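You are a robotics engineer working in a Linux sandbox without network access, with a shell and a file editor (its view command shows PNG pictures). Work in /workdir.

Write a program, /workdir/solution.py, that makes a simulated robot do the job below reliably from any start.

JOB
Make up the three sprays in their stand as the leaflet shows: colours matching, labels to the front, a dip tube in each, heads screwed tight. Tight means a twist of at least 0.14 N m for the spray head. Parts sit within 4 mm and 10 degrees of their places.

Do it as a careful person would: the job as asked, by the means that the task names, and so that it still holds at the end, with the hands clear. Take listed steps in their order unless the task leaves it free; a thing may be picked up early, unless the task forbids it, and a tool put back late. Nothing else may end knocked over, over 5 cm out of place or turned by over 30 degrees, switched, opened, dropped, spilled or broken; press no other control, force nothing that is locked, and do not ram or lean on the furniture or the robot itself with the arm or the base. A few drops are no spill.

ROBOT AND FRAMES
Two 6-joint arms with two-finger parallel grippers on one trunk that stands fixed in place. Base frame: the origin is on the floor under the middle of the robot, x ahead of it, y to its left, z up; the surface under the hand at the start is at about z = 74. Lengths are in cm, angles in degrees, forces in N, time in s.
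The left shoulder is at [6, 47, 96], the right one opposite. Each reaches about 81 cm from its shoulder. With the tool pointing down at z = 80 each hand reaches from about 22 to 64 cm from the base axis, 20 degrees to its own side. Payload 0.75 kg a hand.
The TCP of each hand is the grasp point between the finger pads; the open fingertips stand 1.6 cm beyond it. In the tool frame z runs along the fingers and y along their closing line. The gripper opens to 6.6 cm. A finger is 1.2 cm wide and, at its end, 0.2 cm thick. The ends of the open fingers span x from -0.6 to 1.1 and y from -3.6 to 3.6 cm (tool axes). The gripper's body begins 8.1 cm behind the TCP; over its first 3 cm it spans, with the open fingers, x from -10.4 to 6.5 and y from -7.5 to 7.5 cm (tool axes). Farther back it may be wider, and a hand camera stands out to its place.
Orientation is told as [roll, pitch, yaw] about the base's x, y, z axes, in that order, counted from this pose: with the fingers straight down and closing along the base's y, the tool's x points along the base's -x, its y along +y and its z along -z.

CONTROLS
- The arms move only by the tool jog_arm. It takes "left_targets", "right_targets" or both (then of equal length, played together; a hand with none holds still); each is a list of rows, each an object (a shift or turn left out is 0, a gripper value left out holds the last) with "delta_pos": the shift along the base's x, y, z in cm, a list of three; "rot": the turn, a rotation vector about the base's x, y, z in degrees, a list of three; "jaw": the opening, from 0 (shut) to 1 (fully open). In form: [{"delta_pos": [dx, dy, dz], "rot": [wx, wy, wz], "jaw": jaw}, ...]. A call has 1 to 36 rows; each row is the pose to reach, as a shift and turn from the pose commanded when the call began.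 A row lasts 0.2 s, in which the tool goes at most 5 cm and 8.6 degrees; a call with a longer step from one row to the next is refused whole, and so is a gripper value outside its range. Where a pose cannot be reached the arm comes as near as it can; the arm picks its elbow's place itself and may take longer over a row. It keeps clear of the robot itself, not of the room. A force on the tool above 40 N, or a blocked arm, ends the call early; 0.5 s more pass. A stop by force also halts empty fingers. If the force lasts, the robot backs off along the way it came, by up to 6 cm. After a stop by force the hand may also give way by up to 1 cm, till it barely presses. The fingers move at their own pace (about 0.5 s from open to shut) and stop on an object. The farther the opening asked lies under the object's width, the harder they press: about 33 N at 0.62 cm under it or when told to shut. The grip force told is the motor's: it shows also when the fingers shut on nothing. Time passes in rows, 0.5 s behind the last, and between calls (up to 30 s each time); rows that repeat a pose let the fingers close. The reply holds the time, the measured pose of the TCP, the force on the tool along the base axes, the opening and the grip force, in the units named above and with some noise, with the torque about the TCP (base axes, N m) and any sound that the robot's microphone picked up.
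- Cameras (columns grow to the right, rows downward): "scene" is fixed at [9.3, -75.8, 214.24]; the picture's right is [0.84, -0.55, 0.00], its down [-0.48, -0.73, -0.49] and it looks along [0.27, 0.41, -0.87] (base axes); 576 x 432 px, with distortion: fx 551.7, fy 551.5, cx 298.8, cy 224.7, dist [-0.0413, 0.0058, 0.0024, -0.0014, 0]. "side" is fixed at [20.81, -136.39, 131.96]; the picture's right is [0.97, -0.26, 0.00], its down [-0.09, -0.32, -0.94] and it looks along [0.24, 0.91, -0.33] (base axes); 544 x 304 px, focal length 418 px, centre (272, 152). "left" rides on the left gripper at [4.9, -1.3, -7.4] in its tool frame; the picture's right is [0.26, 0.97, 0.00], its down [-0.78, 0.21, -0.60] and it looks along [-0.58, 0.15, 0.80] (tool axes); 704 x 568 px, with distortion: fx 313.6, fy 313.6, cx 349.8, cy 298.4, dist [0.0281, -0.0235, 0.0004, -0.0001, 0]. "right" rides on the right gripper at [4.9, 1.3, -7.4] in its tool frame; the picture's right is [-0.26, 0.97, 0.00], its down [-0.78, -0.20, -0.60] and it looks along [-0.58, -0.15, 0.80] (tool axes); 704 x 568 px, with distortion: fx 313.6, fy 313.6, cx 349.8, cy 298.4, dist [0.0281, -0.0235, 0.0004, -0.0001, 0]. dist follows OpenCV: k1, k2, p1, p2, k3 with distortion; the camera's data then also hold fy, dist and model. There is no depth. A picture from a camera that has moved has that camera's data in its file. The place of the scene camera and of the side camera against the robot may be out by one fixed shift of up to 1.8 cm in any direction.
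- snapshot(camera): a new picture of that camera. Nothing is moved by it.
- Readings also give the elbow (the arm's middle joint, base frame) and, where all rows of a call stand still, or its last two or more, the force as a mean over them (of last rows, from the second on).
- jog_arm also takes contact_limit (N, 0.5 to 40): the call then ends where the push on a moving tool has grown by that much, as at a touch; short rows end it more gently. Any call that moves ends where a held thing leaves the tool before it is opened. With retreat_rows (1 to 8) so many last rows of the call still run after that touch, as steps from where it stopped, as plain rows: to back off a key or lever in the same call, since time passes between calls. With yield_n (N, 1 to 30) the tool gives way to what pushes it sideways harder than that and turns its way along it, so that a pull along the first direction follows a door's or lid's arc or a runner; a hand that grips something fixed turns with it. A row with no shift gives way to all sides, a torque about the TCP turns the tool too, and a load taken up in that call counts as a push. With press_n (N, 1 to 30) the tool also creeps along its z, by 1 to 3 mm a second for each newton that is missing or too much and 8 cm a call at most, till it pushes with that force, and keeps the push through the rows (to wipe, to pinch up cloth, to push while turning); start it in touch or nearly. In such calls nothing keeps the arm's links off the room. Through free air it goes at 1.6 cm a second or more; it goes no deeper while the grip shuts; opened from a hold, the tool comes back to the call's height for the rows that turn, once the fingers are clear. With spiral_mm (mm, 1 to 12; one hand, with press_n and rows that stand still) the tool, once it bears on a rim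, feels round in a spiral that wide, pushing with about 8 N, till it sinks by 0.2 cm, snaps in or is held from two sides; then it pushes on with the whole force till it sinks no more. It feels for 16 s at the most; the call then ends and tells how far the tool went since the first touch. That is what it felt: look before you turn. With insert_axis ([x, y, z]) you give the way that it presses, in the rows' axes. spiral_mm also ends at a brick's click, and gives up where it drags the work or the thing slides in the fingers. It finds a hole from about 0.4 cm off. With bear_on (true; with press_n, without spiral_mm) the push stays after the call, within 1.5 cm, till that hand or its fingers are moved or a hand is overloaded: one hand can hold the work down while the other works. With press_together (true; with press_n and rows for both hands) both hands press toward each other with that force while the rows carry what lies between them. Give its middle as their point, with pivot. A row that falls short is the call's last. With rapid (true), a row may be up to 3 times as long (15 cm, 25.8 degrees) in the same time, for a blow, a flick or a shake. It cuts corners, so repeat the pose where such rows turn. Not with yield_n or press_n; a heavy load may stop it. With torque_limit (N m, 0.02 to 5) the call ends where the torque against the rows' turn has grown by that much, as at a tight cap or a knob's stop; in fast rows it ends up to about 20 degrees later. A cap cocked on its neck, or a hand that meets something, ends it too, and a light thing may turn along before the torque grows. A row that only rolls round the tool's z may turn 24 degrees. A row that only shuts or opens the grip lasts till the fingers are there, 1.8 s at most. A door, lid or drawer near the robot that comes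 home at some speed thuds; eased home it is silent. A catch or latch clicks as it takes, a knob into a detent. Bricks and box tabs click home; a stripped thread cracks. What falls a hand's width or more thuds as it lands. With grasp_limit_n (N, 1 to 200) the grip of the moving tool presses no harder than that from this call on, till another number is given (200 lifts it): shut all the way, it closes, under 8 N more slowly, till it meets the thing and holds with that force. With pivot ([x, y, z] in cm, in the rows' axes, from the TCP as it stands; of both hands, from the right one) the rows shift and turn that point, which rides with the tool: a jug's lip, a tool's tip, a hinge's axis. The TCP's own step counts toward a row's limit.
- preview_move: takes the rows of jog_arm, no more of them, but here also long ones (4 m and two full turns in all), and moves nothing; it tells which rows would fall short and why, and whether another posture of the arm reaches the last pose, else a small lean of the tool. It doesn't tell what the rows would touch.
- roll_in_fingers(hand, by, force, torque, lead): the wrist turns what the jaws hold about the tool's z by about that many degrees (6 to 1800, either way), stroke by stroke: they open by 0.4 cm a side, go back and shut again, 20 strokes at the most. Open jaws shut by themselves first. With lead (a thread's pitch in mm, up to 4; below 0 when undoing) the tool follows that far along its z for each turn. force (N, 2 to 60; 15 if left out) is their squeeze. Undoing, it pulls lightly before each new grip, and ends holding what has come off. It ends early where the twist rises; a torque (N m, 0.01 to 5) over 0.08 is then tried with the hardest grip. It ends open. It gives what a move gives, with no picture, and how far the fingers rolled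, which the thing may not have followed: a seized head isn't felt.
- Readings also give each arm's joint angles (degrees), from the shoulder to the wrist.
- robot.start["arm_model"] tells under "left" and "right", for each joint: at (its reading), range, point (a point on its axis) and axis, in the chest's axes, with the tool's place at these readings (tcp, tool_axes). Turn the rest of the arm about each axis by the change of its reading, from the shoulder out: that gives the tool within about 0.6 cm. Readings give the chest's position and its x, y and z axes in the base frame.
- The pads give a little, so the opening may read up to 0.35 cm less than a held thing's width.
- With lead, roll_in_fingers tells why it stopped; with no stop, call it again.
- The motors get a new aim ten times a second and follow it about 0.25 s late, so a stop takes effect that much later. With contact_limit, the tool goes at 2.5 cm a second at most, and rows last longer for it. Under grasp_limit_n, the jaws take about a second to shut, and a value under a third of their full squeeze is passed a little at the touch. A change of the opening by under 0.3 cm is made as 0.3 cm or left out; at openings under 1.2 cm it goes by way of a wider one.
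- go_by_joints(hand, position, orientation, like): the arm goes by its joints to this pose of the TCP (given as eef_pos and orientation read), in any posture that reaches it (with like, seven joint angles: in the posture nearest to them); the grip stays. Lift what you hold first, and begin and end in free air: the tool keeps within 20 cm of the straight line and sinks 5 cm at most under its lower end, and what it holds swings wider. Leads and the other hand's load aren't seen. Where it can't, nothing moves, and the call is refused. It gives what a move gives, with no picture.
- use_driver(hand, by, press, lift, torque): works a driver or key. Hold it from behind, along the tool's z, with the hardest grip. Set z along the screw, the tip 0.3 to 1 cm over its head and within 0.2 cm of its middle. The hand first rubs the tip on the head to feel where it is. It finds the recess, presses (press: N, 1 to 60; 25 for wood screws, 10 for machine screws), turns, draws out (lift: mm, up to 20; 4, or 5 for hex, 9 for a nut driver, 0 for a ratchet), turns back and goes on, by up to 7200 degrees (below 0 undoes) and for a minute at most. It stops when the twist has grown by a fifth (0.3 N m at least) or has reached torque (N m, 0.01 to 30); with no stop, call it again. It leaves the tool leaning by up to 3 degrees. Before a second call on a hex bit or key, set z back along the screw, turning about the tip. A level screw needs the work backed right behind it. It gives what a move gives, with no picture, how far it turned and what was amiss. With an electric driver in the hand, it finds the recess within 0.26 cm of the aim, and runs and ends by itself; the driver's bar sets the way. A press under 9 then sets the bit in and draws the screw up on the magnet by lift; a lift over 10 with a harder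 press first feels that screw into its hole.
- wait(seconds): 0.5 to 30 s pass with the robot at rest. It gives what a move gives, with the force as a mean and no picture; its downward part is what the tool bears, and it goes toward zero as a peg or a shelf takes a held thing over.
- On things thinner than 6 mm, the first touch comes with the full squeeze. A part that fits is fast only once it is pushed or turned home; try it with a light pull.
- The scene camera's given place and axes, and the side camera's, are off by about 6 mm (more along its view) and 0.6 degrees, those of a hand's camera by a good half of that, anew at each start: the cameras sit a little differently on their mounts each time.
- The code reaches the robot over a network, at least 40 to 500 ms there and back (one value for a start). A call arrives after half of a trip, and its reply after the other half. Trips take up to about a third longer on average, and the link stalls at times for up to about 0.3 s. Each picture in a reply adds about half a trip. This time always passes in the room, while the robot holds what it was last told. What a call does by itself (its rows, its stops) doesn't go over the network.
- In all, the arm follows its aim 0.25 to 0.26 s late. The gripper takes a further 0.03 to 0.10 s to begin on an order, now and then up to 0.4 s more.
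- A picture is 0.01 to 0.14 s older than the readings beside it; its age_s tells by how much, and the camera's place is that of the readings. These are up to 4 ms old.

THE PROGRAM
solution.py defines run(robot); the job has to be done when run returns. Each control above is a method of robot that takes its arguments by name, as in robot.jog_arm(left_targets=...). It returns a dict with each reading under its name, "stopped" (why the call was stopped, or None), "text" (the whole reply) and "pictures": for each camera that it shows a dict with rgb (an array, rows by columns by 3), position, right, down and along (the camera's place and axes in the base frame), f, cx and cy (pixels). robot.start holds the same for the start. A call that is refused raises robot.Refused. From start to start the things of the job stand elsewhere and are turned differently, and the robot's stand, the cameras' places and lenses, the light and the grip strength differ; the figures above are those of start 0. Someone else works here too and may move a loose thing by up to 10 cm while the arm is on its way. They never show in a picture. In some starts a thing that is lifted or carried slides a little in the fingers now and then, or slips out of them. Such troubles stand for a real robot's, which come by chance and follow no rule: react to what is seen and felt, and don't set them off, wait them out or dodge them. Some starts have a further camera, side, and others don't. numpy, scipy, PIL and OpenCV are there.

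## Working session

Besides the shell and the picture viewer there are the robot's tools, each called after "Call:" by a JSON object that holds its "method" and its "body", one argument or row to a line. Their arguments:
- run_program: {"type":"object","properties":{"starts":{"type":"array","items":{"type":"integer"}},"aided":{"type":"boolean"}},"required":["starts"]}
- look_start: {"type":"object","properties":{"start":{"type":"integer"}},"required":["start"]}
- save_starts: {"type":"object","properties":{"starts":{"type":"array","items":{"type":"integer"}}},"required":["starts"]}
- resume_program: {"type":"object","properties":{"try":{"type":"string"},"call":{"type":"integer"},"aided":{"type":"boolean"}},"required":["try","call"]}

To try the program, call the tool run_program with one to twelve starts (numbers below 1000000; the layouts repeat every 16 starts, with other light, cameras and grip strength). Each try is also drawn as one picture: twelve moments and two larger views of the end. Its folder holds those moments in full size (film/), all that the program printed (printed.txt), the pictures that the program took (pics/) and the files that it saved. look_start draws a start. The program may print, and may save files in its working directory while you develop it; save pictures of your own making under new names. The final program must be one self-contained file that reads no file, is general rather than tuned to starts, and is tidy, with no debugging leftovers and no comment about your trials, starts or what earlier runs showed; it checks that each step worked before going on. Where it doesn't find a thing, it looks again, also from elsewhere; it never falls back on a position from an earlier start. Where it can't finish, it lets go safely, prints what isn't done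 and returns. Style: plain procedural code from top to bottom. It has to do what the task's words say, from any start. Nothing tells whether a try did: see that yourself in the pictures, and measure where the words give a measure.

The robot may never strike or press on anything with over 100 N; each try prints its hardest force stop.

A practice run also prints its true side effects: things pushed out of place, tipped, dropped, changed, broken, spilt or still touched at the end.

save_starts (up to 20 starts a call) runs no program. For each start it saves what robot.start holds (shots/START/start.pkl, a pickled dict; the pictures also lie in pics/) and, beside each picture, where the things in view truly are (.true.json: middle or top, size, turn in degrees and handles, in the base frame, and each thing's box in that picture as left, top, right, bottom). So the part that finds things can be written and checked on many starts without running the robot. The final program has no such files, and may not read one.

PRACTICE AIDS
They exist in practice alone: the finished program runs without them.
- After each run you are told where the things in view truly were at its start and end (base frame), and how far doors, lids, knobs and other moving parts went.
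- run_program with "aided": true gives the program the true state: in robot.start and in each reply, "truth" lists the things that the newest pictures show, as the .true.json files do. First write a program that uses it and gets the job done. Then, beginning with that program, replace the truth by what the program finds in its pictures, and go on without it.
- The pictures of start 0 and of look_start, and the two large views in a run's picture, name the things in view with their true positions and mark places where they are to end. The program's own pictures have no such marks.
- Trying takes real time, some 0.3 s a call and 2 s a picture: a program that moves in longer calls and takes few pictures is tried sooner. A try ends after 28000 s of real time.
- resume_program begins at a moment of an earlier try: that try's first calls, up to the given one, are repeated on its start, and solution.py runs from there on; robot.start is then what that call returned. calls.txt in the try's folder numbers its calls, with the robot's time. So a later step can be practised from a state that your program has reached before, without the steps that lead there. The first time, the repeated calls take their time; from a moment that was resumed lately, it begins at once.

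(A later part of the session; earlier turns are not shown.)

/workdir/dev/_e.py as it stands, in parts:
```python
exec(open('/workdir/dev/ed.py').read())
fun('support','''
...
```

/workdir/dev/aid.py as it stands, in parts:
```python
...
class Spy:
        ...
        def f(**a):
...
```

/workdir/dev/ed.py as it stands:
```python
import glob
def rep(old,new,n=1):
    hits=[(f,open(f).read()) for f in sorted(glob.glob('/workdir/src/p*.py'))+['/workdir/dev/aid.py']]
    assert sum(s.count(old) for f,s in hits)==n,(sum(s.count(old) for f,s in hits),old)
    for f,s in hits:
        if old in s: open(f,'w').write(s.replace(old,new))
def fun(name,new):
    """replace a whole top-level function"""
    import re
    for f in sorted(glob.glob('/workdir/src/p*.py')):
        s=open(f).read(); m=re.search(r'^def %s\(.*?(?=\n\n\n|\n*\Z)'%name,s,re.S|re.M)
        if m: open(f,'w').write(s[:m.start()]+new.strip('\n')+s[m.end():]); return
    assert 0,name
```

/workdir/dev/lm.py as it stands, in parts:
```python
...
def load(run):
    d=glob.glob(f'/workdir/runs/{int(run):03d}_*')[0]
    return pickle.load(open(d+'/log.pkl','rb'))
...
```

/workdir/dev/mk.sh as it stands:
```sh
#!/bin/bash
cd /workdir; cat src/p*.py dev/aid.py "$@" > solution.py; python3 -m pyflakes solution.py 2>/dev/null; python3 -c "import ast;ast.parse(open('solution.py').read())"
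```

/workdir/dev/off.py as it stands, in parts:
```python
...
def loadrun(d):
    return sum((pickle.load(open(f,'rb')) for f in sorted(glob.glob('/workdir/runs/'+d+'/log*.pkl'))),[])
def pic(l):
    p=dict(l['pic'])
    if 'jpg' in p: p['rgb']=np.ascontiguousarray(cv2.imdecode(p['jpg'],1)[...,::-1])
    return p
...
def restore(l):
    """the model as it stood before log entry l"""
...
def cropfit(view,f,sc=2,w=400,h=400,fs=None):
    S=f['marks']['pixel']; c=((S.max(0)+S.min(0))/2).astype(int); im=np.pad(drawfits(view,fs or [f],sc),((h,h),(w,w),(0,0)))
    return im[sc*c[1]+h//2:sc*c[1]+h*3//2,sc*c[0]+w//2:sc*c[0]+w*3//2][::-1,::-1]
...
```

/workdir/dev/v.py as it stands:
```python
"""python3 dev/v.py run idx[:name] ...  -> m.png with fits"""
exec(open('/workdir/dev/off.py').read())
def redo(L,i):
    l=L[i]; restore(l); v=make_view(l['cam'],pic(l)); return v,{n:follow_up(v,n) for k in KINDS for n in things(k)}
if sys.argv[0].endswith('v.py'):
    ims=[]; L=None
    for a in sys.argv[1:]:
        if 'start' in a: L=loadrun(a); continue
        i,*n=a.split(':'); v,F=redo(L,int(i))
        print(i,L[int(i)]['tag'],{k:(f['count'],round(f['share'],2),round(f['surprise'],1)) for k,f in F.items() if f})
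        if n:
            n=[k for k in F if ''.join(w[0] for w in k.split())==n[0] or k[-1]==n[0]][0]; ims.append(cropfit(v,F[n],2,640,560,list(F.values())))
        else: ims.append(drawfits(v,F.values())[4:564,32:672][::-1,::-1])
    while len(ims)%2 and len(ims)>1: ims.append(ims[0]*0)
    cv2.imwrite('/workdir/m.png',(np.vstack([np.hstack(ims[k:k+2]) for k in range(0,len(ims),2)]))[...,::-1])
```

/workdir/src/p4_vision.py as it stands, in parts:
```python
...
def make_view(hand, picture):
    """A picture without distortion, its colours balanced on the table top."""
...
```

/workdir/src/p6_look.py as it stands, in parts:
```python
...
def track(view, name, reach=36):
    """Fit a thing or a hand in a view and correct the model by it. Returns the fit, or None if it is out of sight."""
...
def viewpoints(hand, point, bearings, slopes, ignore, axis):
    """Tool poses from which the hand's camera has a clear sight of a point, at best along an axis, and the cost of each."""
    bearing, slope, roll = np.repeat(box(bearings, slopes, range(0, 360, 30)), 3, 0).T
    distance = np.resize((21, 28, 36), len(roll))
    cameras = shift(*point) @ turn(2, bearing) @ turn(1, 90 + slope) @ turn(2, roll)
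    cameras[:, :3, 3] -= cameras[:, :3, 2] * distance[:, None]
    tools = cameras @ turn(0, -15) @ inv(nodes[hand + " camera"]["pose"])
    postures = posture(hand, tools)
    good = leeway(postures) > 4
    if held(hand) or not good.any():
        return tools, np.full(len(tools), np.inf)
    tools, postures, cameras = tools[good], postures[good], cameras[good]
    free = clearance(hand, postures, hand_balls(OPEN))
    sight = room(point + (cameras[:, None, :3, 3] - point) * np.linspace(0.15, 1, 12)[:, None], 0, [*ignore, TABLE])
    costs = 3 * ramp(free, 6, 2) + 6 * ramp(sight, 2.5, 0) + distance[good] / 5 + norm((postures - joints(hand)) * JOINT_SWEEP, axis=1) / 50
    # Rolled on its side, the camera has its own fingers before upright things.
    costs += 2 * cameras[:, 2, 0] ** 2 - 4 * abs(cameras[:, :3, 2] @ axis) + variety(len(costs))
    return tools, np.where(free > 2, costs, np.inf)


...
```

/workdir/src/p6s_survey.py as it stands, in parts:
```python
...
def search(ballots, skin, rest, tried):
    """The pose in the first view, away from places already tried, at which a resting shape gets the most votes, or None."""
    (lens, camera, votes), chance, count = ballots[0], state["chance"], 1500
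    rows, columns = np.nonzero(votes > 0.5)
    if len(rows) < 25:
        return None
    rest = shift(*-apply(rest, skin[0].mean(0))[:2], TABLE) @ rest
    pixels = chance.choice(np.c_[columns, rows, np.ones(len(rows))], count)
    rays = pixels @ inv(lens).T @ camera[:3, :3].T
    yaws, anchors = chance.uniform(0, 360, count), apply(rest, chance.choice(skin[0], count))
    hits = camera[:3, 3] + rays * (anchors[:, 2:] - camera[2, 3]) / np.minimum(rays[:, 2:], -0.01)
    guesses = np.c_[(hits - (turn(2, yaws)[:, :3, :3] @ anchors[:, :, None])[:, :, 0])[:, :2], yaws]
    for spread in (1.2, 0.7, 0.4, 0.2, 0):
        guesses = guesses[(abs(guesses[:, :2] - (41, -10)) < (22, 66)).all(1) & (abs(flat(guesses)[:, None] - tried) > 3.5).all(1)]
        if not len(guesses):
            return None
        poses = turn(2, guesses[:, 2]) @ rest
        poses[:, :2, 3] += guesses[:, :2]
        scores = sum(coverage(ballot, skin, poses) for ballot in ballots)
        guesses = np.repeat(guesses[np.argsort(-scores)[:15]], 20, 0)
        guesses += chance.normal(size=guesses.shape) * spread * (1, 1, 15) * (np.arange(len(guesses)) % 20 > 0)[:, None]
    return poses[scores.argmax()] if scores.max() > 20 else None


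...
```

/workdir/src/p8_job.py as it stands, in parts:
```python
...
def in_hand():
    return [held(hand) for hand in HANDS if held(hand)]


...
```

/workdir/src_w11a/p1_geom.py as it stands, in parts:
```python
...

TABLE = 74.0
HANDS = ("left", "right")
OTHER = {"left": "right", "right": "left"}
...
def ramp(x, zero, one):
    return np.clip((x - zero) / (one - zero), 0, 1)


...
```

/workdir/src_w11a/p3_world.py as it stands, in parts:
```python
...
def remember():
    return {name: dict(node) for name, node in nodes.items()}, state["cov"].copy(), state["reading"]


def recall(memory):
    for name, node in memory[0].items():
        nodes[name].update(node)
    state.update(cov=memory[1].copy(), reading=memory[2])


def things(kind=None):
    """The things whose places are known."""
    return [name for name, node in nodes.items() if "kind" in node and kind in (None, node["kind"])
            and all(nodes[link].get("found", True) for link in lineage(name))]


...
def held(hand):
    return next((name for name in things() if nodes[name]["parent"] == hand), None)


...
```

```bash
cd /workdir && python3 dev/v.py 023_start123 15 15:bb; cat > /tmp/h.py <<'EOF'
exec(open('/workdir/dev/off.py').read())
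for r in sorted(os.listdir('/workdir/runs')):
    if r[:3] not in('022','023'): continue
    L=pickle.load(open('/workdir/runs/'+r+'/log0.pkl','rb')); O={}
    for l in L[:60:3]:
        restore(l); v=make_view(l['cam'],pic(l)); im=cv2.blur(v['image'],(5,5))[::4,::4]
        O.setdefault(l['cam'],[]).append(np.percentile(im.mean(-1),0.5))
    print(r,{k:np.percentile(x,[0,50,100]).round() for k,x in O.items()})
EOF
python3 /tmp/h.py
```

```text
15 aim<grasp<pick {'stand': (109, np.float64(0.75), 0.7), 'blue bottle': (156, np.float64(0.51), 0.8), 'pink bottle': (51, np.float64(0.95), 1.4), 'blue head': (22, np.float64(0.9), 0.2), 'green head': (14, np.float64(0.75), 0.2), 'pink head': (14, np.float64(0.93), 0.0), 'dip tube 3': (121, np.float64(0.78), 1.0)}
15 aim<grasp<pick {'stand': (109, np.float64(0.75), 0.7), 'blue bottle': (156, np.float64(0.51), 0.8), 'pink bottle': (51, np.float64(0.95), 1.4), 'blue head': (22, np.float64(0.9), 0.2), 'green head': (14, np.float64(0.75), 0.2), 'pink head': (14, np.float64(0.93), 0.0), 'dip tube 3': (121, np.float64(0.78), 1.0)}
022_start100 {'left': array([ 8., 11., 16.]), 'right': array([ 9., 11., 18.])}
022_start101 {'left': array([ 6., 11., 14.]), 'right': array([ 5., 12., 19.])}
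022_start102 {'left': array([11., 14., 19.]), 'right': array([13., 18., 26.])}
022_start104 {'left': array([10., 15., 19.]), 'right': array([12., 14., 19.])}
022_start105 {'left': array([11., 14., 19.]), 'right': array([12., 15., 19.])}
022_start106 {'left': array([ 5., 10., 16.]), 'right': array([ 5., 10., 18.])}
022_start107 {'left': array([10., 14., 18.]), 'right': array([ 9., 13., 14.])}
022_start108 {'left': array([10., 15., 19.]), 'right': array([10., 15., 18.])}
022_start110 {'left': array([ 7.,  9., 18.]), 'right': array([ 8., 11., 20.])}
022_start111 {'left': array([ 7., 12., 19.]), 'right': array([ 9., 14., 18.])}
022_start96 {'left': array([ 8., 11., 18.]), 'right': array([ 8., 15., 17.])}
022_start99 {'left': array([ 4., 12., 21.]), 'right': array([11., 16., 18.])}
023_start112 {'left': array([ 3.,  8., 13.]), 'right': array([10., 13., 20.])}
023_start113 {'left': array([ 2., 13., 16.]), 'right': array([ 5., 11., 16.])}
023_start114 {'left': array([ 5.,  9., 11.]), 'right': array([ 5., 10., 14.])}
023_start115 {'left': array([ 2., 10., 28.]), 'right': array([ 9., 12., 16.])}
023_start116 {'left': array([ 5.,  8., 12.]), 'right': array([ 8., 11., 18.])}
023_start117 {'left': array([ 3., 12., 20.]), 'right': array([ 9., 15., 20.])}
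023_start118 {'left': array([11., 14., 16.]), 'right': array([12., 15., 21.])}
023_start119 {'left': array([ 8., 15., 22.]), 'right': array([15., 17., 24.])}
023_start120 {'left': array([ 8., 13., 17.]), 'right': array([10., 14., 17.])}
023_start121 {'left': array([12., 15., 17.]), 'right': array([ 9., 14., 19.])}
023_start122 {'left': array([ 4., 11., 17.]), 'right': array([15., 18., 21.])}
023_start123 {'left': array([ 2.,  9., 13.]), 'right': array([ 6.,  8., 11.])}
```

View /workdir/m.png

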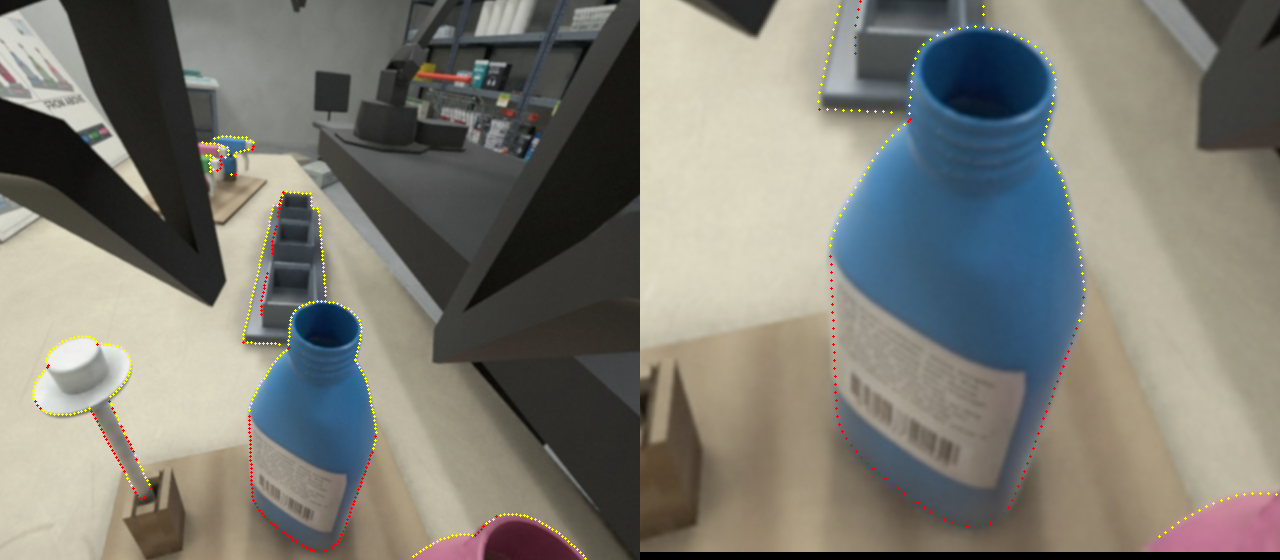

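```bash
cd /workdir && cat > dev/eb.py <<'EOF'
"""edge variants on logged looks: python3 dev/eb.py k"""
exec(open('/workdir/dev/off.py').read())
A=sys.argv[:]; sys.argv[0]='x'; exec(open('/workdir/dev/rp.py').read().split('\n',2)[2])
S0=strength
def S1(paint,colours):
    if paint!='white': return S0(paint,colours)
    shades = colours.max(-1) + 12
    tints = 400 * np.ptp(colours, axis=-1) / ndimage.maximum_filter1d(shades, 9)
    whitest = np.where(ndimage.maximum_filter1d(tints,3) < 30, shades, 12).max(1, keepdims=True)
    return -tints - 80 * ramp(shades, 122, 62) - 50 * ramp(shades / whitest, 0.88, 0.66)
def S2(paint,colours):
    if paint!='white': return S0(paint,colours)
    shades = colours.max(-1) + 12
    tints = 400 * np.ptp(colours, axis=-1) / ndimage.maximum_filter1d(shades, 9)
    whitest = ndimage.maximum_filter1d(np.where(tints < 32, shades, 12),13)
    return -tints - 80 * ramp(shades, 122, 62) - 50 * ramp(shades / whitest, 0.88, 0.66)
R=[]
for r in [r for r in sorted(os.listdir('/workdir/runs')) if r[:3] in('021','022','023')][int(A[1])::2]:
    L=loadrun(r)
    for i,l in enumerate(L):
        if not l['tag'].startswith('aim<lower'): continue
        restore(l); n=in_hand()[0]
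        if nodes[n]['kind']!='tube': continue
        v=make_view(l['cam'],pic(l)); M=remember(); row=[]
        for S in (S0,S1,S2):
            strength=S; recall(M); f=track(v,n)
            row.append([np.nan]*5 if not f else [f['good'],f['share'],f['weakest'],f['hits'][f['marks']['part']>=4].sum(),(f['marks']['part']>=4).sum()])
        R.append((r,i,held(l['cam'])==n,row))
pickle.dump(R,open('/tmp/eb%s.pkl'%A[1],'wb'))
EOF
export OMP_NUM_THREADS=1 OPENBLAS_NUM_THREADS=1; time (python3 dev/eb.py 0 & python3 dev/eb.py 1; wait)
cat > /tmp/s.py <<'EOF'
import pickle,numpy as np
np.set_printoptions(precision=2,suppress=True,linewidth=200)
R=pickle.load(open('/tmp/eb0.pkl','rb'))+pickle.load(open('/tmp/eb1.pkl','rb'))
for own in(True,False):
    S=[r for r in R if r[2]==own and np.isfinite(r[3]).all()]; X=np.array([r[3] for r in S])
    print(own,len(S),'mean',X.mean(0),'unsound',(X[:,:,1]<.55).mean(0),'stem<25%',(X[:,:,3]<.25*X[:,:,4]).mean(0))
    print([(r[0][9:],r[1]) for r,x in zip(S,X) if x[-1,3]<.25*x[-1,4]])
EOF
python3 /tmp/s.py
```

```text
True 456 mean [[97.79  0.93  0.75 46.82 52.22]
 [98.09  0.94  0.78 46.02 52.24]
 [97.93  0.93  0.76 46.21 52.3 ]] unsound [0.02 0.02 0.02] stem<25% [0.06 0.06 0.06]
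[('73', 147), ('73', 149), ('116', 142), ('63', 68), ('63', 70), ('63', 74), ('63', 78), ('63', 91), ('63', 95), ('63', 99), ('63', 112), ('63', 116), ('63', 120), ('63', 133), ('63', 137), ('63', 141), ('63', 143), ('63', 156), ('70', 79), ('117', 110), ('117', 112), ('117', 114), ('117', 116), ('117', 118), ('117', 124), ('117', 126)]
False 201 mean [[85.02  0.72  0.46 44.63 64.17]
 [85.09  0.72  0.46 44.65 64.17]
 [80.15  0.7   0.43 43.67 64.22]] unsound [0.23 0.23 0.27] stem<25% [0.17 0.18 0.19]
[('62', 192), ('62', 194), ('69', 89), ('69', 148), ('73', 173), ('73', 175), ('85', 109), ('85', 111), ('85', 142), ('85', 144), ('116', 133), ('116', 141), ('61', 71), ('61', 73), ('68', 95), ('68', 97), ('68', 110), ('68', 112), ('68', 114), ('70', 89), ('89', 144), ('89', 146), ('89', 167), ('89', 169), ('89', 171), ('89', 173), ('89', 175), ('89', 177), ('89', 179), ('89', 181), ('89', 183), ('117', 109), ('117', 111), ('117', 113), ('117', 115), ('117', 123), ('117', 125), ('117', 127), ('119', 107)]
real	1m16.705s
user	2m5.346s
sys	0m1.658s
```

```bash
cd /workdir && cat > dev/ev.py <<'EOF'
"""python3 dev/ev.py start:idx ... held thing crops"""
exec(open('/workdir/dev/off.py').read())
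if os.environ.get('X'): exec(os.environ['X'])
ims=[]
for a in sys.argv[1:]:
    s,i=a.split(':'); L=loadrun(os.path.basename(sorted(glob.glob('/workdir/runs/*_start'+s))[-1])); l=L[int(i)]
    restore(l); n=in_hand()[0]; v=make_view(l['cam'],pic(l)); f=track(v,n); print(a,l['cam'],f['good'],f['missed'],round(f['weakest'],2),f['step'])
    ims.append(cropfit(v,f,2,270,520))
while len(ims)%6: ims.append(ims[0]*0)
cv2.imwrite('/workdir/m.png',np.vstack([np.hstack(ims[k:k+6]) for k in range(0,len(ims),6)])[...,::-1])
EOF
python3 dev/ev.py 62:192 69:89 69:148 73:173 85:109 85:142 61:71 68:95 68:110 70:89 89:144 119:107
```

```text
62:192 left 0 49.5 0.0 [-0. -0. -0.  0. -0.  0.]
69:89 right 73 23.0 0.24 [-0.25 -0.55 -0.09  0.48  0.04  0.14]
69:148 right 69 26.5 0.06 [ 0.63 -0.19  0.06 -0.01  0.03  0.16]
73:173 left 28 47.65 0.01 [ 0.36 -0.81  0.18 -0.13 -0.07 -0.03]
85:109 left 7 59.0 0.0 [ 0.1  -0.04 -0.02 -0.04 -0.1   0.2 ]
85:142 right 14 55.0 0.01 [ 0.6   0.35 -0.03 -0.26  0.27  0.14]
61:71 left 22 56.0 0.02 [ 0.1   1.31  0.06 -0.26 -0.02  0.05]
68:95 left 10 61.5 0.01 [ 0.04  0.18 -0.01 -0.14  0.03 -0.09]
68:110 right 18 74.5 0.01 [-1.3  -0.03  0.23  0.11 -0.61  0.14]
70:89 left 3 59.0 0.0 [ 0.01 -0.02  0.    0.    0.01  0.  ]
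89:144 left 0 44.5 0.0 [ 0. -0. -0.  0.  0. -0.]
119:107 left 94 15.65 0.51 [ 5.38 12.85 -1.21 -3.13  1.34  0.34]
```

View /workdir/m.png

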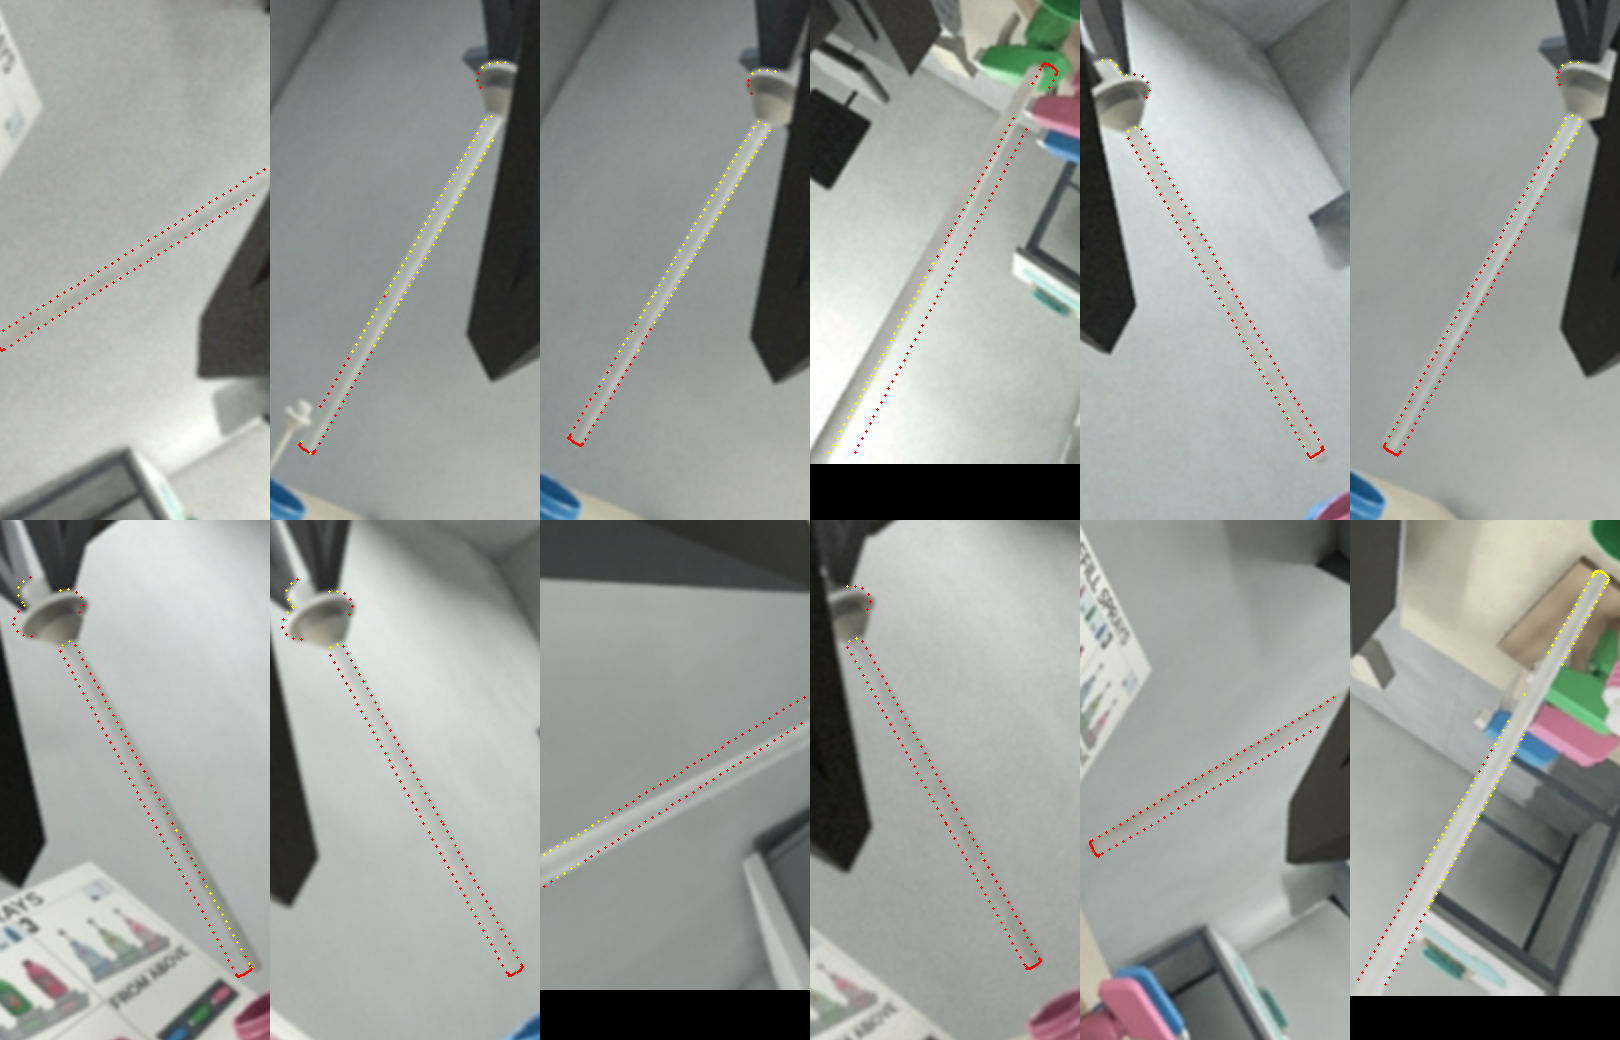

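```bash
cd /workdir && cat > /tmp/e.py <<'EOF'
exec(open('/workdir/dev/ed.py').read())
rep('''    return tools, np.where(free > 2, costs, np.inf)
''','''    if held(OTHER[hand]) in things("tube"):
        # A tube shows well against the table, but hardly against a wall.
        behind = point + cameras[:, :3, 2] * (TABLE - 3 - point[2]) / cameras[:, 2, 2:3]
        costs += 3 * ramp((abs(behind[:, :2] - TABLE_MIDDLE) - (20, 52)).max(1), -3, 8)
    return tools, np.where(free > 2, costs, np.inf)
''')
rep('''TABLE = 74.0
''','''TABLE, TABLE_MIDDLE = 74.0, (41.0, -10.0)
''')
rep('guesses[:, :2] - (41, -10)','guesses[:, :2] - TABLE_MIDDLE')
EOF
python3 /tmp/e.py && dev/mk.sh && cat dev/mock.py | head -80; cat dev/slips.py
```

```text
exec(open('/workdir/dev/off.py').read())
def setq(h,q):
    r=dict(state['reading']); r[h+'_joint angles']=[q[0],q[1],0,*q[2:]]; take_reading(r)
def jog(hand,postures,pace=4.,gap=None,touch=False,first_rows=(),**o):
    P_=[joints(hand),*postures]; state['reading']=dict(state['reading']); state['reading']['time_s']+=.8+.2*sum(sweep(a,b) for a,b in zip(P_,P_[1:]))/pace/1.5
    if gap: state['reading'][hand+'_finger_gap']=gap
    if 'torque_limit' in o:
        n=held(hand); r0=wrist_room(hand,joints(hand))
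        for q in postures:
            setq(hand,q)
            if nodes[n]['way']>0 and nodes[n]['turned']-wrist_room(hand,q)+r0>=735: return 'torque'
    setq(hand,postures[-1])
def set_fingers(hand,gap,force=200):
    state['reading']=dict(state['reading']); state['reading']['time_s']+=2
    if gap==0:
        n=sys._getframe(1).f_locals['name']; gap=HOLDS[nodes[n]['hold']]['width']
    state['reading'][hand+'_finger_gap']=gap
def look(h):
    state['reading']=dict(state['reading']); state['reading']['time_s']+=1.2; state['looks']+=1
    for n in things():
        if 'front' in nodes[n] and sys._getframe(1).f_code.co_name=='read_front': nodes[n]['front']+=1
    v=dict(hand=h,camera=h+' camera',lens=np.array([[313.6,0,349.8],[0,313.6,298.4],[0,0,1]]),image=np.zeros((568,704,1),np.uint8))
    def cnt(n): return len(outline(v,nodes[n]['parts'],inv(world(v['camera']))@world(n),screens(v,[n]))['slope'])
    class Lazy(dict):
        def __missing__(s,n): s[n]=dict(sound=True,missed=0) if cnt(n)>=12 else None; return s[n]
    return Lazy()
def note(*a):
    if a[0] in('carry','pull','TROUBLE'): print('  t%.0f'%state['reading']['time_s'],*a)
if sys.argv[0].endswith('mock.py'):
  for k in map(int,sys.argv[1:]):
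    restore(pickle.load(open('/workdir/dev/w_%d.pkl'%k,'rb'))); state['looks']=0; state['setbacks']=0; t0=time.time()
    print('== layout',k,'stand',world('stand')[:2,3],'%.0f'%heading(world('stand')[:3,0]),'over %.1f'%overreach(*stand_place()))
    try:
        for i in range(60):
            if not next_step(): break
    except Trouble as e: print('  TROUBLE',e); print(traceback.format_exc(limit=-4))
    print('  done t%.0f looks %d cpu %.0f over %.1f'%(state['reading']['time_s'],state['looks'],time.time()-t0,overreach(*stand_place())))
import re,glob,sys
for f in sorted(sum((glob.glob('/workdir/runs/%s_*/notes.txt'%a) for a in sys.argv[1:]),[])):
    cur=None
    for l in open(f):
        m=re.match(r'c\d+ t\d+ carry (\w+ \w+(?: \d)?) (left|right) (\w+) to (.*) cost',l)
        if m: cur=''.join(w[0] for w in m[1].split()); info=l.strip(); h=m[2][0]
        m=re.match(r'   (#\d+ c\d+) (\w) (pick|lower<place|aim<lower<place): (.*)',l)
        if m and cur and m[2]==h:
            q=re.search(cur+r'\((\d+) ([\d.]+) ([\d.]+)\)',m[4])
            if not q or float(q[2])<.6 or float(q[3])>2.3: print(f.split('/')[3],m[1],m[3],q and q[0],'|',info[info.index('carry')+6:])
```

Call:
{"method": "run_program", "body": {
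  "starts": [124,125,126,127,128,129,130,131,132,133,134,135],
  "aided": true
}}

```text
start 124: the program ran to its end; ended at 1070 s after 711 calls; force stops 0; side effects: none; picture: runs/024_start124/film.png
truly, at the start (base frame, cm): spray stand middle [47.4, -6.4, 76.1], turned -94.0 degrees; refill bottle middle [47.0, 16.2, 81.9], turned -116.0 degrees; dip tube middle [53.6, 32.1, 82.0], turned 86.0 degrees; refill bottle middle [40.7, 33.4, 81.9], turned 2.0 degrees; dip tube middle [53.0, 24.6, 82.0], turned 86.0 degrees; refill bottle middle [43.9, 25.3, 81.9], turned 1.0 degrees; dip tube middle [52.8, 17.3, 82.0], turned 86.0 degrees; spray head middle [36.4, -46.1, 79.7], turned -8.0 degrees; spray head middle [38.5, -31.1, 79.7], turned -8.0 degrees; spray head middle [39.4, -38.9, 79.7], turned -8.0 degrees; bottle and tube board middle [47.7, 25.1, 77.0], turned -94.0 degrees; spray head board middle [39.3, -38.9, 75.7], turned -98.0 degrees
truly, at the end (base frame, cm): spray stand middle [28.9, -9.2, 76.1], turned -98.0 degrees; refill bottle middle [30.4, 1.8, 82.3], turned -103.0 degrees; dip tube middle [30.5, 1.9, 83.4], turned -99.0 degrees; refill bottle middle [28.9, -9.2, 82.3], turned -104.0 degrees; dip tube middle [28.9, -9.3, 83.4], turned -39.0 degrees; refill bottle middle [27.4, -20.3, 82.3], turned -104.0 degrees; dip tube middle [27.4, -20.2, 83.4], turned 26.0 degrees; spray head middle [30.6, 2.7, 91.3], turned -97.0 degrees; spray head middle [29.0, -8.3, 91.3], turned -98.0 degrees; spray head middle [27.6, -19.4, 91.3], turned -101.0 degrees; spray head board middle [39.2, -38.9, 75.7], turned -98.0 degrees; bottle and tube board middle [47.6, 25.1, 77.0], turned -94.0 degrees
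The three sprays are made up.
end t1070 cpu136 calls711 pics180

start 125: the program ran to its end; ended at 1052 s after 697 calls; force stops 0; side effects: none; picture: runs/024_start125/film.png
truly, at the start (base frame, cm): spray stand middle [42.4, -6.0, 76.1], turned -94.0 degrees; refill bottle middle [35.2, 15.4, 81.9], turned -95.0 degrees; dip tube middle [47.1, 31.2, 82.0], turned 86.0 degrees; refill bottle middle [40.0, 34.9, 81.9], turned 140.0 degrees; dip tube middle [46.6, 23.7, 82.0], turned 86.0 degrees; refill bottle middle [37.4, 24.5, 81.9], turned 1.0 degrees; dip tube middle [46.3, 16.5, 82.0], turned 86.0 degrees; spray head middle [37.8, -47.1, 79.7], turned 17.0 degrees; spray head middle [33.5, -32.5, 79.7], turned 17.0 degrees; spray head middle [37.6, -39.2, 79.7], turned 17.0 degrees; bottle and tube board middle [41.2, 24.2, 77.0], turned -94.0 degrees
truly, at the end (base frame, cm): spray stand middle [29.1, -8.7, 76.1], turned -102.0 degrees; refill bottle middle [31.4, 2.2, 82.3], turned -107.0 degrees; dip tube middle [31.5, 2.2, 83.4], turned -113.0 degrees; refill bottle middle [29.1, -8.7, 82.3], turned -108.0 degrees; dip tube middle [29.1, -8.6, 83.4], turned 100.0 degrees; refill bottle middle [26.7, -19.7, 82.3], turned -107.0 degrees; dip tube middle [26.8, -19.6, 83.4], turned 56.0 degrees; spray head middle [31.6, 3.0, 91.3], turned -100.0 degrees; spray head middle [29.3, -7.8, 91.3], turned -103.0 degrees; spray head middle [26.9, -18.8, 91.3], turned -103.0 degrees; spray head board middle [37.4, -39.3, 75.7], turned -74.0 degrees; bottle and tube board middle [41.2, 24.2, 77.0], turned -94.0 degrees; spray leaflet middle [65.1, -44.3, 87.3], turned -100.0 degrees
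The three sprays are made up.
end t1052 cpu136 calls697 pics179

start 126: the program ran to its end; ended at 1194 s after 762 calls; force stops 0; side effects: none; picture: runs/024_start126/film.png
truly, at the start (base frame, cm): spray stand middle [45.7, -2.3, 76.1], turned 14.0 degrees; refill bottle middle [35.3, 19.7, 81.9], turned -13.0 degrees; dip tube middle [42.7, 35.7, 82.0], turned 97.0 degrees; refill bottle middle [31.1, 38.4, 81.9], turned -157.0 degrees; dip tube middle [43.6, 28.3, 82.0], turned 97.0 degrees; refill bottle middle [33.1, 31.0, 81.9], turned 98.0 degrees; dip tube middle [44.7, 21.1, 82.0], turned 97.0 degrees; spray head middle [39.6, -39.1, 79.7], turned 18.0 degrees; spray head middle [34.9, -24.6, 79.7], turned 18.0 degrees; spray head middle [39.2, -31.2, 79.7], turned 18.0 degrees; bottle and tube board middle [38.2, 27.8, 77.0], turned -83.0 degrees; spray head board middle [39.0, -31.3, 75.7], turned -72.0 degrees
truly, at the end (base frame, cm): spray stand middle [40.0, -10.0, 76.1], turned -37.0 degrees; refill bottle middle [31.0, -3.3, 82.3], turned -42.0 degrees; dip tube middle [31.0, -3.3, 83.4], turned -24.0 degrees; refill bottle middle [40.0, -10.0, 82.3], turned -42.0 degrees; dip tube middle [39.9, -9.9, 83.4], turned -65.0 degrees; refill bottle middle [49.0, -16.6, 82.3], turned -42.0 degrees; dip tube middle [48.9, -16.7, 83.4], turned 90.0 degrees; spray head middle [30.3, -2.7, 91.3], turned -40.0 degrees; spray head middle [39.3, -9.4, 91.3], turned -38.0 degrees; spray head middle [48.3, -16.1, 91.3], turned -39.0 degrees; spray head board middle [39.0, -31.3, 75.7], turned -72.0 degrees; bottle and tube board middle [38.2, 27.8, 77.0], turned -83.0 degrees
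The three sprays are made up.
end t1194 cpu145 calls762 pics190

start 127: the program ran to its end; ended at 1064 s after 750 calls; force stops 0; side effects: none; picture: runs/024_start127/film.png
truly, at the start (base frame, cm): spray stand middle [42.5, -7.5, 76.1], turned -97.0 degrees; refill bottle middle [33.2, 13.5, 81.9], turned -127.0 degrees; dip tube middle [47.3, 30.1, 82.0], turned 83.0 degrees; refill bottle middle [41.2, 33.0, 81.9], turned 173.0 degrees; dip tube middle [46.4, 22.7, 82.0], turned 83.0 degrees; refill bottle middle [39.3, 23.7, 81.9], turned -59.0 degrees; dip tube middle [45.8, 15.4, 82.0], turned 83.0 degrees; spray head middle [32.5, -51.6, 79.7], turned -9.0 degrees; spray head middle [35.0, -36.6, 79.7], turned -9.0 degrees; spray head middle [35.8, -44.5, 79.7], turned -9.0 degrees; bottle and tube board middle [41.1, 23.4, 77.0], turned -97.0 degrees; spray head board middle [35.6, -44.4, 75.7], turned -99.0 degrees; spray leaflet middle [62.2, -39.3, 87.3], turned -106.0 degrees
truly, at the end (base frame, cm): spray stand middle [28.7, -9.8, 76.1], turned -102.0 degrees; refill bottle middle [31.0, 1.2, 82.3], turned -107.0 degrees; dip tube middle [31.1, 1.2, 83.4], turned -92.0 degrees; refill bottle middle [28.7, -9.7, 82.3], turned -107.0 degrees; dip tube middle [28.7, -9.6, 83.4], turned -134.0 degrees; refill bottle middle [26.4, -20.6, 82.3], turned -107.0 degrees; dip tube middle [26.5, -20.6, 83.4], turned 82.0 degrees; spray head middle [31.2, 2.0, 91.3], turned -107.0 degrees; spray head middle [28.9, -8.8, 91.3], turned -101.0 degrees; spray head middle [26.7, -19.8, 91.3], turned -105.0 degrees; spray head board middle [35.5, -44.4, 75.7], turned -100.0 degrees; spray leaflet middle [62.2, -39.3, 87.3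], turned -106.0 degrees; bottle and tube board middle [41.1, 23.4, 77.0], turned -97.0 degrees
The three sprays are made up.
end t1064 cpu146 calls750 pics187

start 128: the program ran to its end; ended at 1175 s after 723 calls; force stops 0; side effects: none; picture: runs/024_start128/film.png
truly, at the start (base frame, cm): spray stand middle [45.6, -13.0, 76.1], turned -88.0 degrees; refill bottle middle [40.7, 10.7, 81.9], turned 176.0 degrees; dip tube middle [45.9, 26.6, 82.0], turned 92.0 degrees; refill bottle middle [39.0, 29.7, 81.9], turned -164.0 degrees; dip tube middle [46.2, 19.1, 82.0], turned 92.0 degrees; refill bottle middle [37.0, 18.9, 81.9], turned 7.0 degrees; dip tube middle [46.7, 11.9, 82.0], turned 92.0 degrees; spray head middle [33.7, -51.6, 79.7], turned -34.0 degrees; spray head middle [42.1, -39.0, 79.7], turned -34.0 degrees; spray head middle [39.6, -46.4, 79.7], turned -34.0 degrees; bottle and tube board middle [40.8, 19.1, 77.0], turned -88.0 degrees; spray head board middle [39.5, -46.3, 75.7], turned -124.0 degrees
truly, at the end (base frame, cm): spray stand middle [38.3, -12.1, 76.1], turned -62.0 degrees; refill bottle middle [33.1, -2.2, 82.3], turned -68.0 degrees; dip tube middle [33.1, -2.1, 83.4], turned 77.0 degrees; refill bottle middle [38.3, -12.1, 82.3], turned -68.0 degrees; dip tube middle [38.3, -12.0, 83.4], turned 152.0 degrees; refill bottle middle [43.6, -22.0, 82.3], turned -67.0 degrees; dip tube middle [43.5, -21.9, 83.4], turned 148.0 degrees; spray head middle [32.6, -1.5, 91.3], turned -56.0 degrees; spray head middle [37.9, -11.3, 91.3], turned -63.0 degrees; spray head middle [43.2, -21.2, 91.3], turned -62.0 degrees; spray head board middle [39.4, -46.3, 75.7], turned -124.0 degrees; bottle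 and tube board middle [40.8, 19.1, 77.0], turned -88.0 degrees
The three sprays are made up.
end t1175 cpu142 calls723 pics184

start 129: the program ran to its end; ended at 1080 s after 712 calls; force stops 0; side effects: none; picture: runs/024_start129/film.png
truly, at the start (base frame, cm): spray stand middle [51.3, -7.5, 76.1], turned -96.0 degrees; refill bottle middle [47.5, 17.6, 81.9], turned -25.0 degrees; dip tube middle [58.0, 31.8, 82.0], turned 85.0 degrees; refill bottle middle [44.2, 32.4, 81.9], turned -28.0 degrees; dip tube middle [57.3, 24.4, 82.0], turned 85.0 degrees; refill bottle middle [52.6, 32.6, 81.9], turned -75.0 degrees; dip tube middle [57.0, 17.1, 82.0], turned 85.0 degrees; spray head middle [45.3, -44.6, 79.7], turned 0.0 degrees; spray head middle [45.3, -29.4, 79.7], turned 0.0 degrees; spray head middle [47.3, -37.0, 79.7], turned 0.0 degrees; bottle and tube board middle [52.0, 25.0, 77.0], turned -95.0 degrees
truly, at the end (base frame, cm): spray stand middle [31.8, -11.8, 76.1], turned -100.0 degrees; refill bottle middle [33.7, -0.7, 82.3], turned -105.0 degrees; dip tube middle [33.6, -0.7, 83.4], turned -22.0 degrees; refill bottle middle [31.8, -11.7, 82.3], turned -105.0 degrees; dip tube middle [29.8, -22.9, 83.4], turned -75.0 degrees; refill bottle middle [29.9, -22.8, 82.3], turned -105.0 degrees; dip tube middle [31.8, -11.8, 83.4], turned -70.0 degrees; spray head middle [33.8, 0.2, 91.3], turned -99.0 degrees; spray head middle [31.9, -10.9, 91.3], turned -102.0 degrees; spray head middle [30.0, -22.0, 91.3], turned -101.0 degrees; spray head board middle [47.1, -37.0, 75.7], turned -90.0 degrees
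The three sprays are made up.
end t1080 cpu126 calls712 pics180

start 130: the program ran to its end; ended at 1274 s after 676 calls; force stops 0; side effects: none; picture: runs/024_start130/film.png
truly, at the start (base frame, cm): spray stand middle [41.8, -18.4, 76.1], turned -88.0 degrees; refill bottle middle [32.6, 2.7, 81.9], turned 86.0 degrees; dip tube middle [45.2, 18.4, 82.0], turned 85.0 degrees; refill bottle middle [36.1, 19.5, 81.9], turned 155.0 degrees; dip tube middle [44.6, 10.9, 82.0], turned 85.0 degrees; refill bottle middle [35.5, 11.8, 81.9], turned 0.0 degrees; dip tube middle [44.3, 3.7, 82.0], turned 85.0 degrees; spray head middle [26.7, -62.4, 79.7], turned -32.0 degrees; spray head middle [34.9, -49.5, 79.7], turned -32.0 degrees; spray head middle [32.5, -57.0, 79.7], turned -32.0 degrees; bottle and tube board middle [39.2, 11.5, 77.0], turned -95.0 degrees; spray head board middle [32.4, -57.0, 75.7], turned -122.0 degrees; spray leaflet middle [60.9, -56.4, 87.3], turned -91.0 degrees
truly, at the end (base frame, cm): spray stand middle [33.1, -15.4, 76.1], turned -58.0 degrees; refill bottle middle [27.1, -5.9, 82.3], turned -64.0 degrees; dip tube middle [27.2, -6.0, 83.4], turned 19.0 degrees; refill bottle middle [33.1, -15.4, 82.3], turned -64.0 degrees; dip tube middle [33.2, -15.4, 83.4], turned 117.0 degrees; refill bottle middle [39.0, -24.9, 82.3], turned -63.0 degrees; dip tube middle [39.0, -24.8, 83.4], turned 101.0 degrees; spray head middle [26.7, -5.1, 91.3], turned -60.0 degrees; spray head middle [32.6, -14.6, 91.3], turned -60.0 degrees; spray head middle [38.5, -24.1, 91.3], turned -57.0 degrees; spray head board middle [32.3, -57.0, 75.7], turned -122.0 degrees; spray leaflet middle [60.9, -56.4, 87.3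], turned -91.0 degrees
The three sprays are made up.
end t1274 cpu134 calls676 pics173

start 131: the program ran to its end; ended at 1207 s after 869 calls; force stops 0; side effects: none; picture: runs/024_start131/film.png
truly, at the start (base frame, cm): spray stand middle [50.1, -2.8, 76.1], turned -87.0 degrees; refill bottle middle [47.3, 18.3, 81.9], turned -62.0 degrees; dip tube middle [50.4, 35.7, 82.0], turned 100.0 degrees; refill bottle middle [29.3, 43.6, 75.9], turned 47.0 degrees; dip tube middle [51.8, 28.3, 82.0], turned 100.0 degrees; refill bottle middle [42.7, 26.8, 81.9], turned 15.0 degrees; dip tube middle [53.3, 21.2, 82.0], turned 100.0 degrees; spray head middle [52.6, -48.5, 79.7], turned 25.0 degrees; spray head middle [46.2, -34.7, 79.7], turned 25.0 degrees; spray head middle [51.2, -40.7, 79.7], turned 25.0 degrees; bottle and tube board middle [46.5, 27.5, 77.0], turned -80.0 degrees
truly, at the end (base frame, cm): spray stand middle [34.7, -11.8, 76.1], turned -86.0 degrees; refill bottle middle [33.9, -0.6, 82.3], turned -92.0 degrees; dip tube middle [33.9, -0.6, 83.4], turned 97.0 degrees; refill bottle middle [34.7, -11.7, 82.3], turned -92.0 degrees; dip tube middle [34.8, -11.8, 83.4], turned 39.0 degrees; refill bottle middle [35.5, -22.9, 82.3], turned -91.0 degrees; dip tube middle [35.5, -23.0, 83.4], turned 87.0 degrees; spray head middle [33.9, 0.2, 91.3], turned -88.0 degrees; spray head middle [34.7, -10.9, 91.3], turned -86.0 degrees; spray head middle [35.5, -22.1, 91.3], turned -88.0 degrees; spray head board middle [51.1, -40.8, 75.7], turned -65.0 degrees; bottle and tube board middle [46.5, 27.5, 77.0], turned -80.0 degrees
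c215 t309 TROUBLE no clear way for the left hand
The three sprays are made up.
end t1207 cpu154 calls869 pics215

start 132: the program ran to its end; ended at 1322 s after 774 calls; force stops 0; side effects: none; picture: runs/024_start132/film.png
truly, at the start (base frame, cm): spray stand middle [53.0, 9.2, 76.1], turned 11.0 degrees; refill bottle middle [47.7, 21.5, 81.9], turned 0.0 degrees; dip tube middle [53.9, 38.4, 82.0], turned 90.0 degrees; refill bottle middle [40.7, 40.7, 81.9], turned 88.0 degrees; dip tube middle [53.9, 30.9, 82.0], turned 90.0 degrees; refill bottle middle [47.6, 28.7, 81.9], turned 59.0 degrees; dip tube middle [54.2, 23.7, 82.0], turned 90.0 degrees; spray head middle [51.0, -39.7, 79.7], turned 26.0 degrees; spray head middle [44.4, -26.0, 79.7], turned 26.0 degrees; spray head middle [49.5, -32.0, 79.7], turned 26.0 degrees; bottle and tube board middle [48.5, 31.0, 77.0], turned -90.0 degrees; spray head board middle [49.3, -32.0, 75.7], turned -64.0 degrees
truly, at the end (base frame, cm): spray stand middle [35.0, -5.1, 76.1], turned 89.0 degrees; refill bottle middle [34.9, -16.3, 82.3], turned 83.0 degrees; refill bottle middle [35.0, -5.1, 82.3], turned 84.0 degrees; dip tube middle [35.1, -5.0, 83.4], turned -32.0 degrees; refill bottle middle [35.2, 6.1, 82.3], turned 83.0 degrees; dip tube middle [34.8, -16.2, 83.4], turned -100.0 degrees; spray head middle [34.8, -17.1, 91.3], turned 88.0 degrees; spray head middle [35.0, -5.9, 91.3], turned 89.0 degrees; spray head middle [35.2, 5.2, 91.3], turned 86.0 degrees; spray head board middle [49.3, -32.1, 75.7], turned -64.0 degrees; bottle and tube board middle [48.4, 31.1, 77.0], turned -89.0 degrees
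The three sprays are made up.
end t1322 cpu169 calls774 pics193

start 133: the program ran to its end; ended at 1433 s after 972 calls; force stops 0; side effects: none; picture: runs/024_start133/film.png
truly, at the start (base frame, cm): spray stand middle [48.7, -3.9, 76.1], turned -82.0 degrees; refill bottle middle [27.2, 19.2, 75.9], turned -90.0 degrees; dip tube middle [47.2, 33.9, 82.0], turned 100.0 degrees; refill bottle middle [40.4, 36.4, 81.9], turned 161.0 degrees; dip tube middle [48.6, 26.5, 82.0], turned 100.0 degrees; refill bottle middle [42.9, 24.2, 81.9], turned -176.0 degrees; dip tube middle [50.1, 19.4, 82.0], turned 100.0 degrees; spray head middle [50.0, -45.4, 79.7], turned -3.0 degrees; spray head middle [50.9, -30.2, 79.7], turned -3.0 degrees; spray head middle [52.4, -37.9, 79.7], turned -3.0 degrees; bottle and tube board middle [43.3, 25.6, 77.0], turned -80.0 degrees; spray head board middle [52.3, -37.9, 75.7], turned -93.0 degrees
truly, at the end (base frame, cm): spray stand middle [36.5, -9.6, 76.1], turned -55.0 degrees; refill bottle middle [30.0, -0.4, 82.3], turned -61.0 degrees; dip tube middle [29.9, -0.4, 83.4], turned 18.0 degrees; refill bottle middle [36.4, -9.5, 82.3], turned -60.0 degrees; dip tube middle [36.4, -9.6, 83.4], turned 128.0 degrees; refill bottle middle [42.8, -18.7, 82.3], turned -61.0 degrees; dip tube middle [42.9, -18.8, 83.4], turned 161.0 degrees; spray head middle [29.5, 0.3, 91.3], turned -57.0 degrees; spray head middle [36.0, -8.8, 91.3], turned -58.0 degrees; spray head middle [42.3, -18.0, 91.3], turned -56.0 degrees; spray head board middle [52.2, -37.9, 75.7], turned -93.0 degrees; bottle and tube board middle [43.3, 25.6, 77.0], turned -80.0 degrees
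c30 t71 TROUBLE the stand is not where it was
c246 t369 TROUBLE the blue bottle is not where it was
c283 t424 TROUBLE the blue bottle is not where it was
c314 t472 TROUBLE the blue bottle is not where it was
c345 t520 TROUBLE the blue bottle is not where it was
c629 t908 TROUBLE the way is out of the left arm's reach
The three sprays are made up.
end t1433 cpu187 calls972 pics264

start 134: the program ran to its end; ended at 1133 s after 746 calls; force stops 0; side effects: none; picture: runs/024_start134/film.png
truly, at the start (base frame, cm): spray stand middle [44.3, -8.1, 76.1], turned -94.0 degrees; refill bottle middle [38.9, 3.8, 76.3], turned 169.0 degrees; dip tube middle [47.1, 30.7, 82.0], turned 88.0 degrees; refill bottle middle [41.0, 30.8, 81.9], turned 31.0 degrees; dip tube middle [46.8, 23.2, 82.0], turned 88.0 degrees; refill bottle middle [37.6, 23.7, 81.9], turned 3.0 degrees; dip tube middle [46.7, 15.9, 82.0], turned 88.0 degrees; spray head middle [29.8, -53.7, 79.7], turned -21.0 degrees; spray head middle [35.2, -39.5, 79.7], turned -21.0 degrees; spray head middle [34.4, -47.3, 79.7], turned -21.0 degrees; bottle and tube board middle [41.4, 23.5, 77.0], turned -92.0 degrees; spray head board middle [34.3, -47.2, 75.7], turned -111.0 degrees
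truly, at the end (base frame, cm): spray stand middle [30.7, -10.8, 76.1], turned -96.0 degrees; refill bottle middle [31.9, 0.3, 82.3], turned -101.0 degrees; dip tube middle [31.8, 0.3, 83.4], turned -100.0 degrees; refill bottle middle [30.8, -10.7, 82.3], turned -102.0 degrees; dip tube middle [30.8, -10.7, 83.4], turned -119.0 degrees; refill bottle middle [29.6, -21.8, 82.3], turned -102.0 degrees; dip tube middle [29.6, -21.9, 83.4], turned 98.0 degrees; spray head middle [32.0, 1.2, 91.3], turned -98.0 degrees; spray head middle [30.9, -9.9, 91.3], turned -102.0 degrees; spray head middle [29.7, -21.0, 91.3], turned -97.0 degrees; spray head board middle [34.3, -47.2, 75.7], turned -111.0 degrees; bottle and tube board middle [41.4, 23.5, 77.0], turned -92.0 degrees
The three sprays are made up.
end t1133 cpu137 calls746 pics190

start 135: the program ran to its end; ended at 1051 s after 693 calls; force stops 0; side effects: none; picture: runs/024_start135/film.png
truly, at the start (base frame, cm): spray stand middle [40.3, -12.7, 76.1], turned -89.0 degrees; refill bottle middle [32.1, 8.6, 81.9], turned 53.0 degrees; dip tube middle [43.3, 24.3, 82.0], turned 91.0 degrees; refill bottle middle [34.2, 24.5, 81.9], turned 161.0 degrees; dip tube middle [43.4, 16.8, 82.0], turned 91.0 degrees; refill bottle middle [34.3, 16.8, 81.9], turned 6.0 degrees; dip tube middle [43.8, 9.6, 82.0], turned 91.0 degrees; spray head middle [35.4, -58.2, 79.7], turned -10.0 degrees; spray head middle [38.1, -43.3, 79.7], turned -10.0 degrees; spray head middle [38.8, -51.1, 79.7], turned -10.0 degrees; bottle and tube board middle [38.1, 16.8, 77.0], turned -89.0 degrees; spray leaflet middle [61.8, -37.3, 87.3], turned -89.0 degrees
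truly, at the end (base frame, cm): spray stand middle [32.0, -14.4, 76.1], turned -58.0 degrees; refill bottle middle [25.9, -4.9, 82.3], turned -63.0 degrees; dip tube middle [25.9, -4.9, 83.4], turned -31.0 degrees; refill bottle middle [31.9, -14.3, 82.3], turned -63.0 degrees; dip tube middle [31.8, -14.3, 83.4], turned 159.0 degrees; refill bottle middle [37.9, -23.8, 82.3], turned -63.0 degrees; dip tube middle [38.0, -23.8, 83.4], turned 96.0 degrees; spray head middle [25.5, -4.1, 91.3], turned -61.0 degrees; spray head middle [31.4, -13.6, 91.3], turned -54.0 degrees; spray head middle [37.5, -23.1, 91.3], turned -57.0 degrees; spray head board middle [38.6, -51.1, 75.7], turned -100.0 degrees; spray leaflet middle [61.8, -37.3, 87.3], turned -89.0 degrees; bottle and tube board middle [38.1, 16.8, 77.0], turned -89.0 degrees
The three sprays are made up.
end t1051 cpu134 calls693 pics175
```

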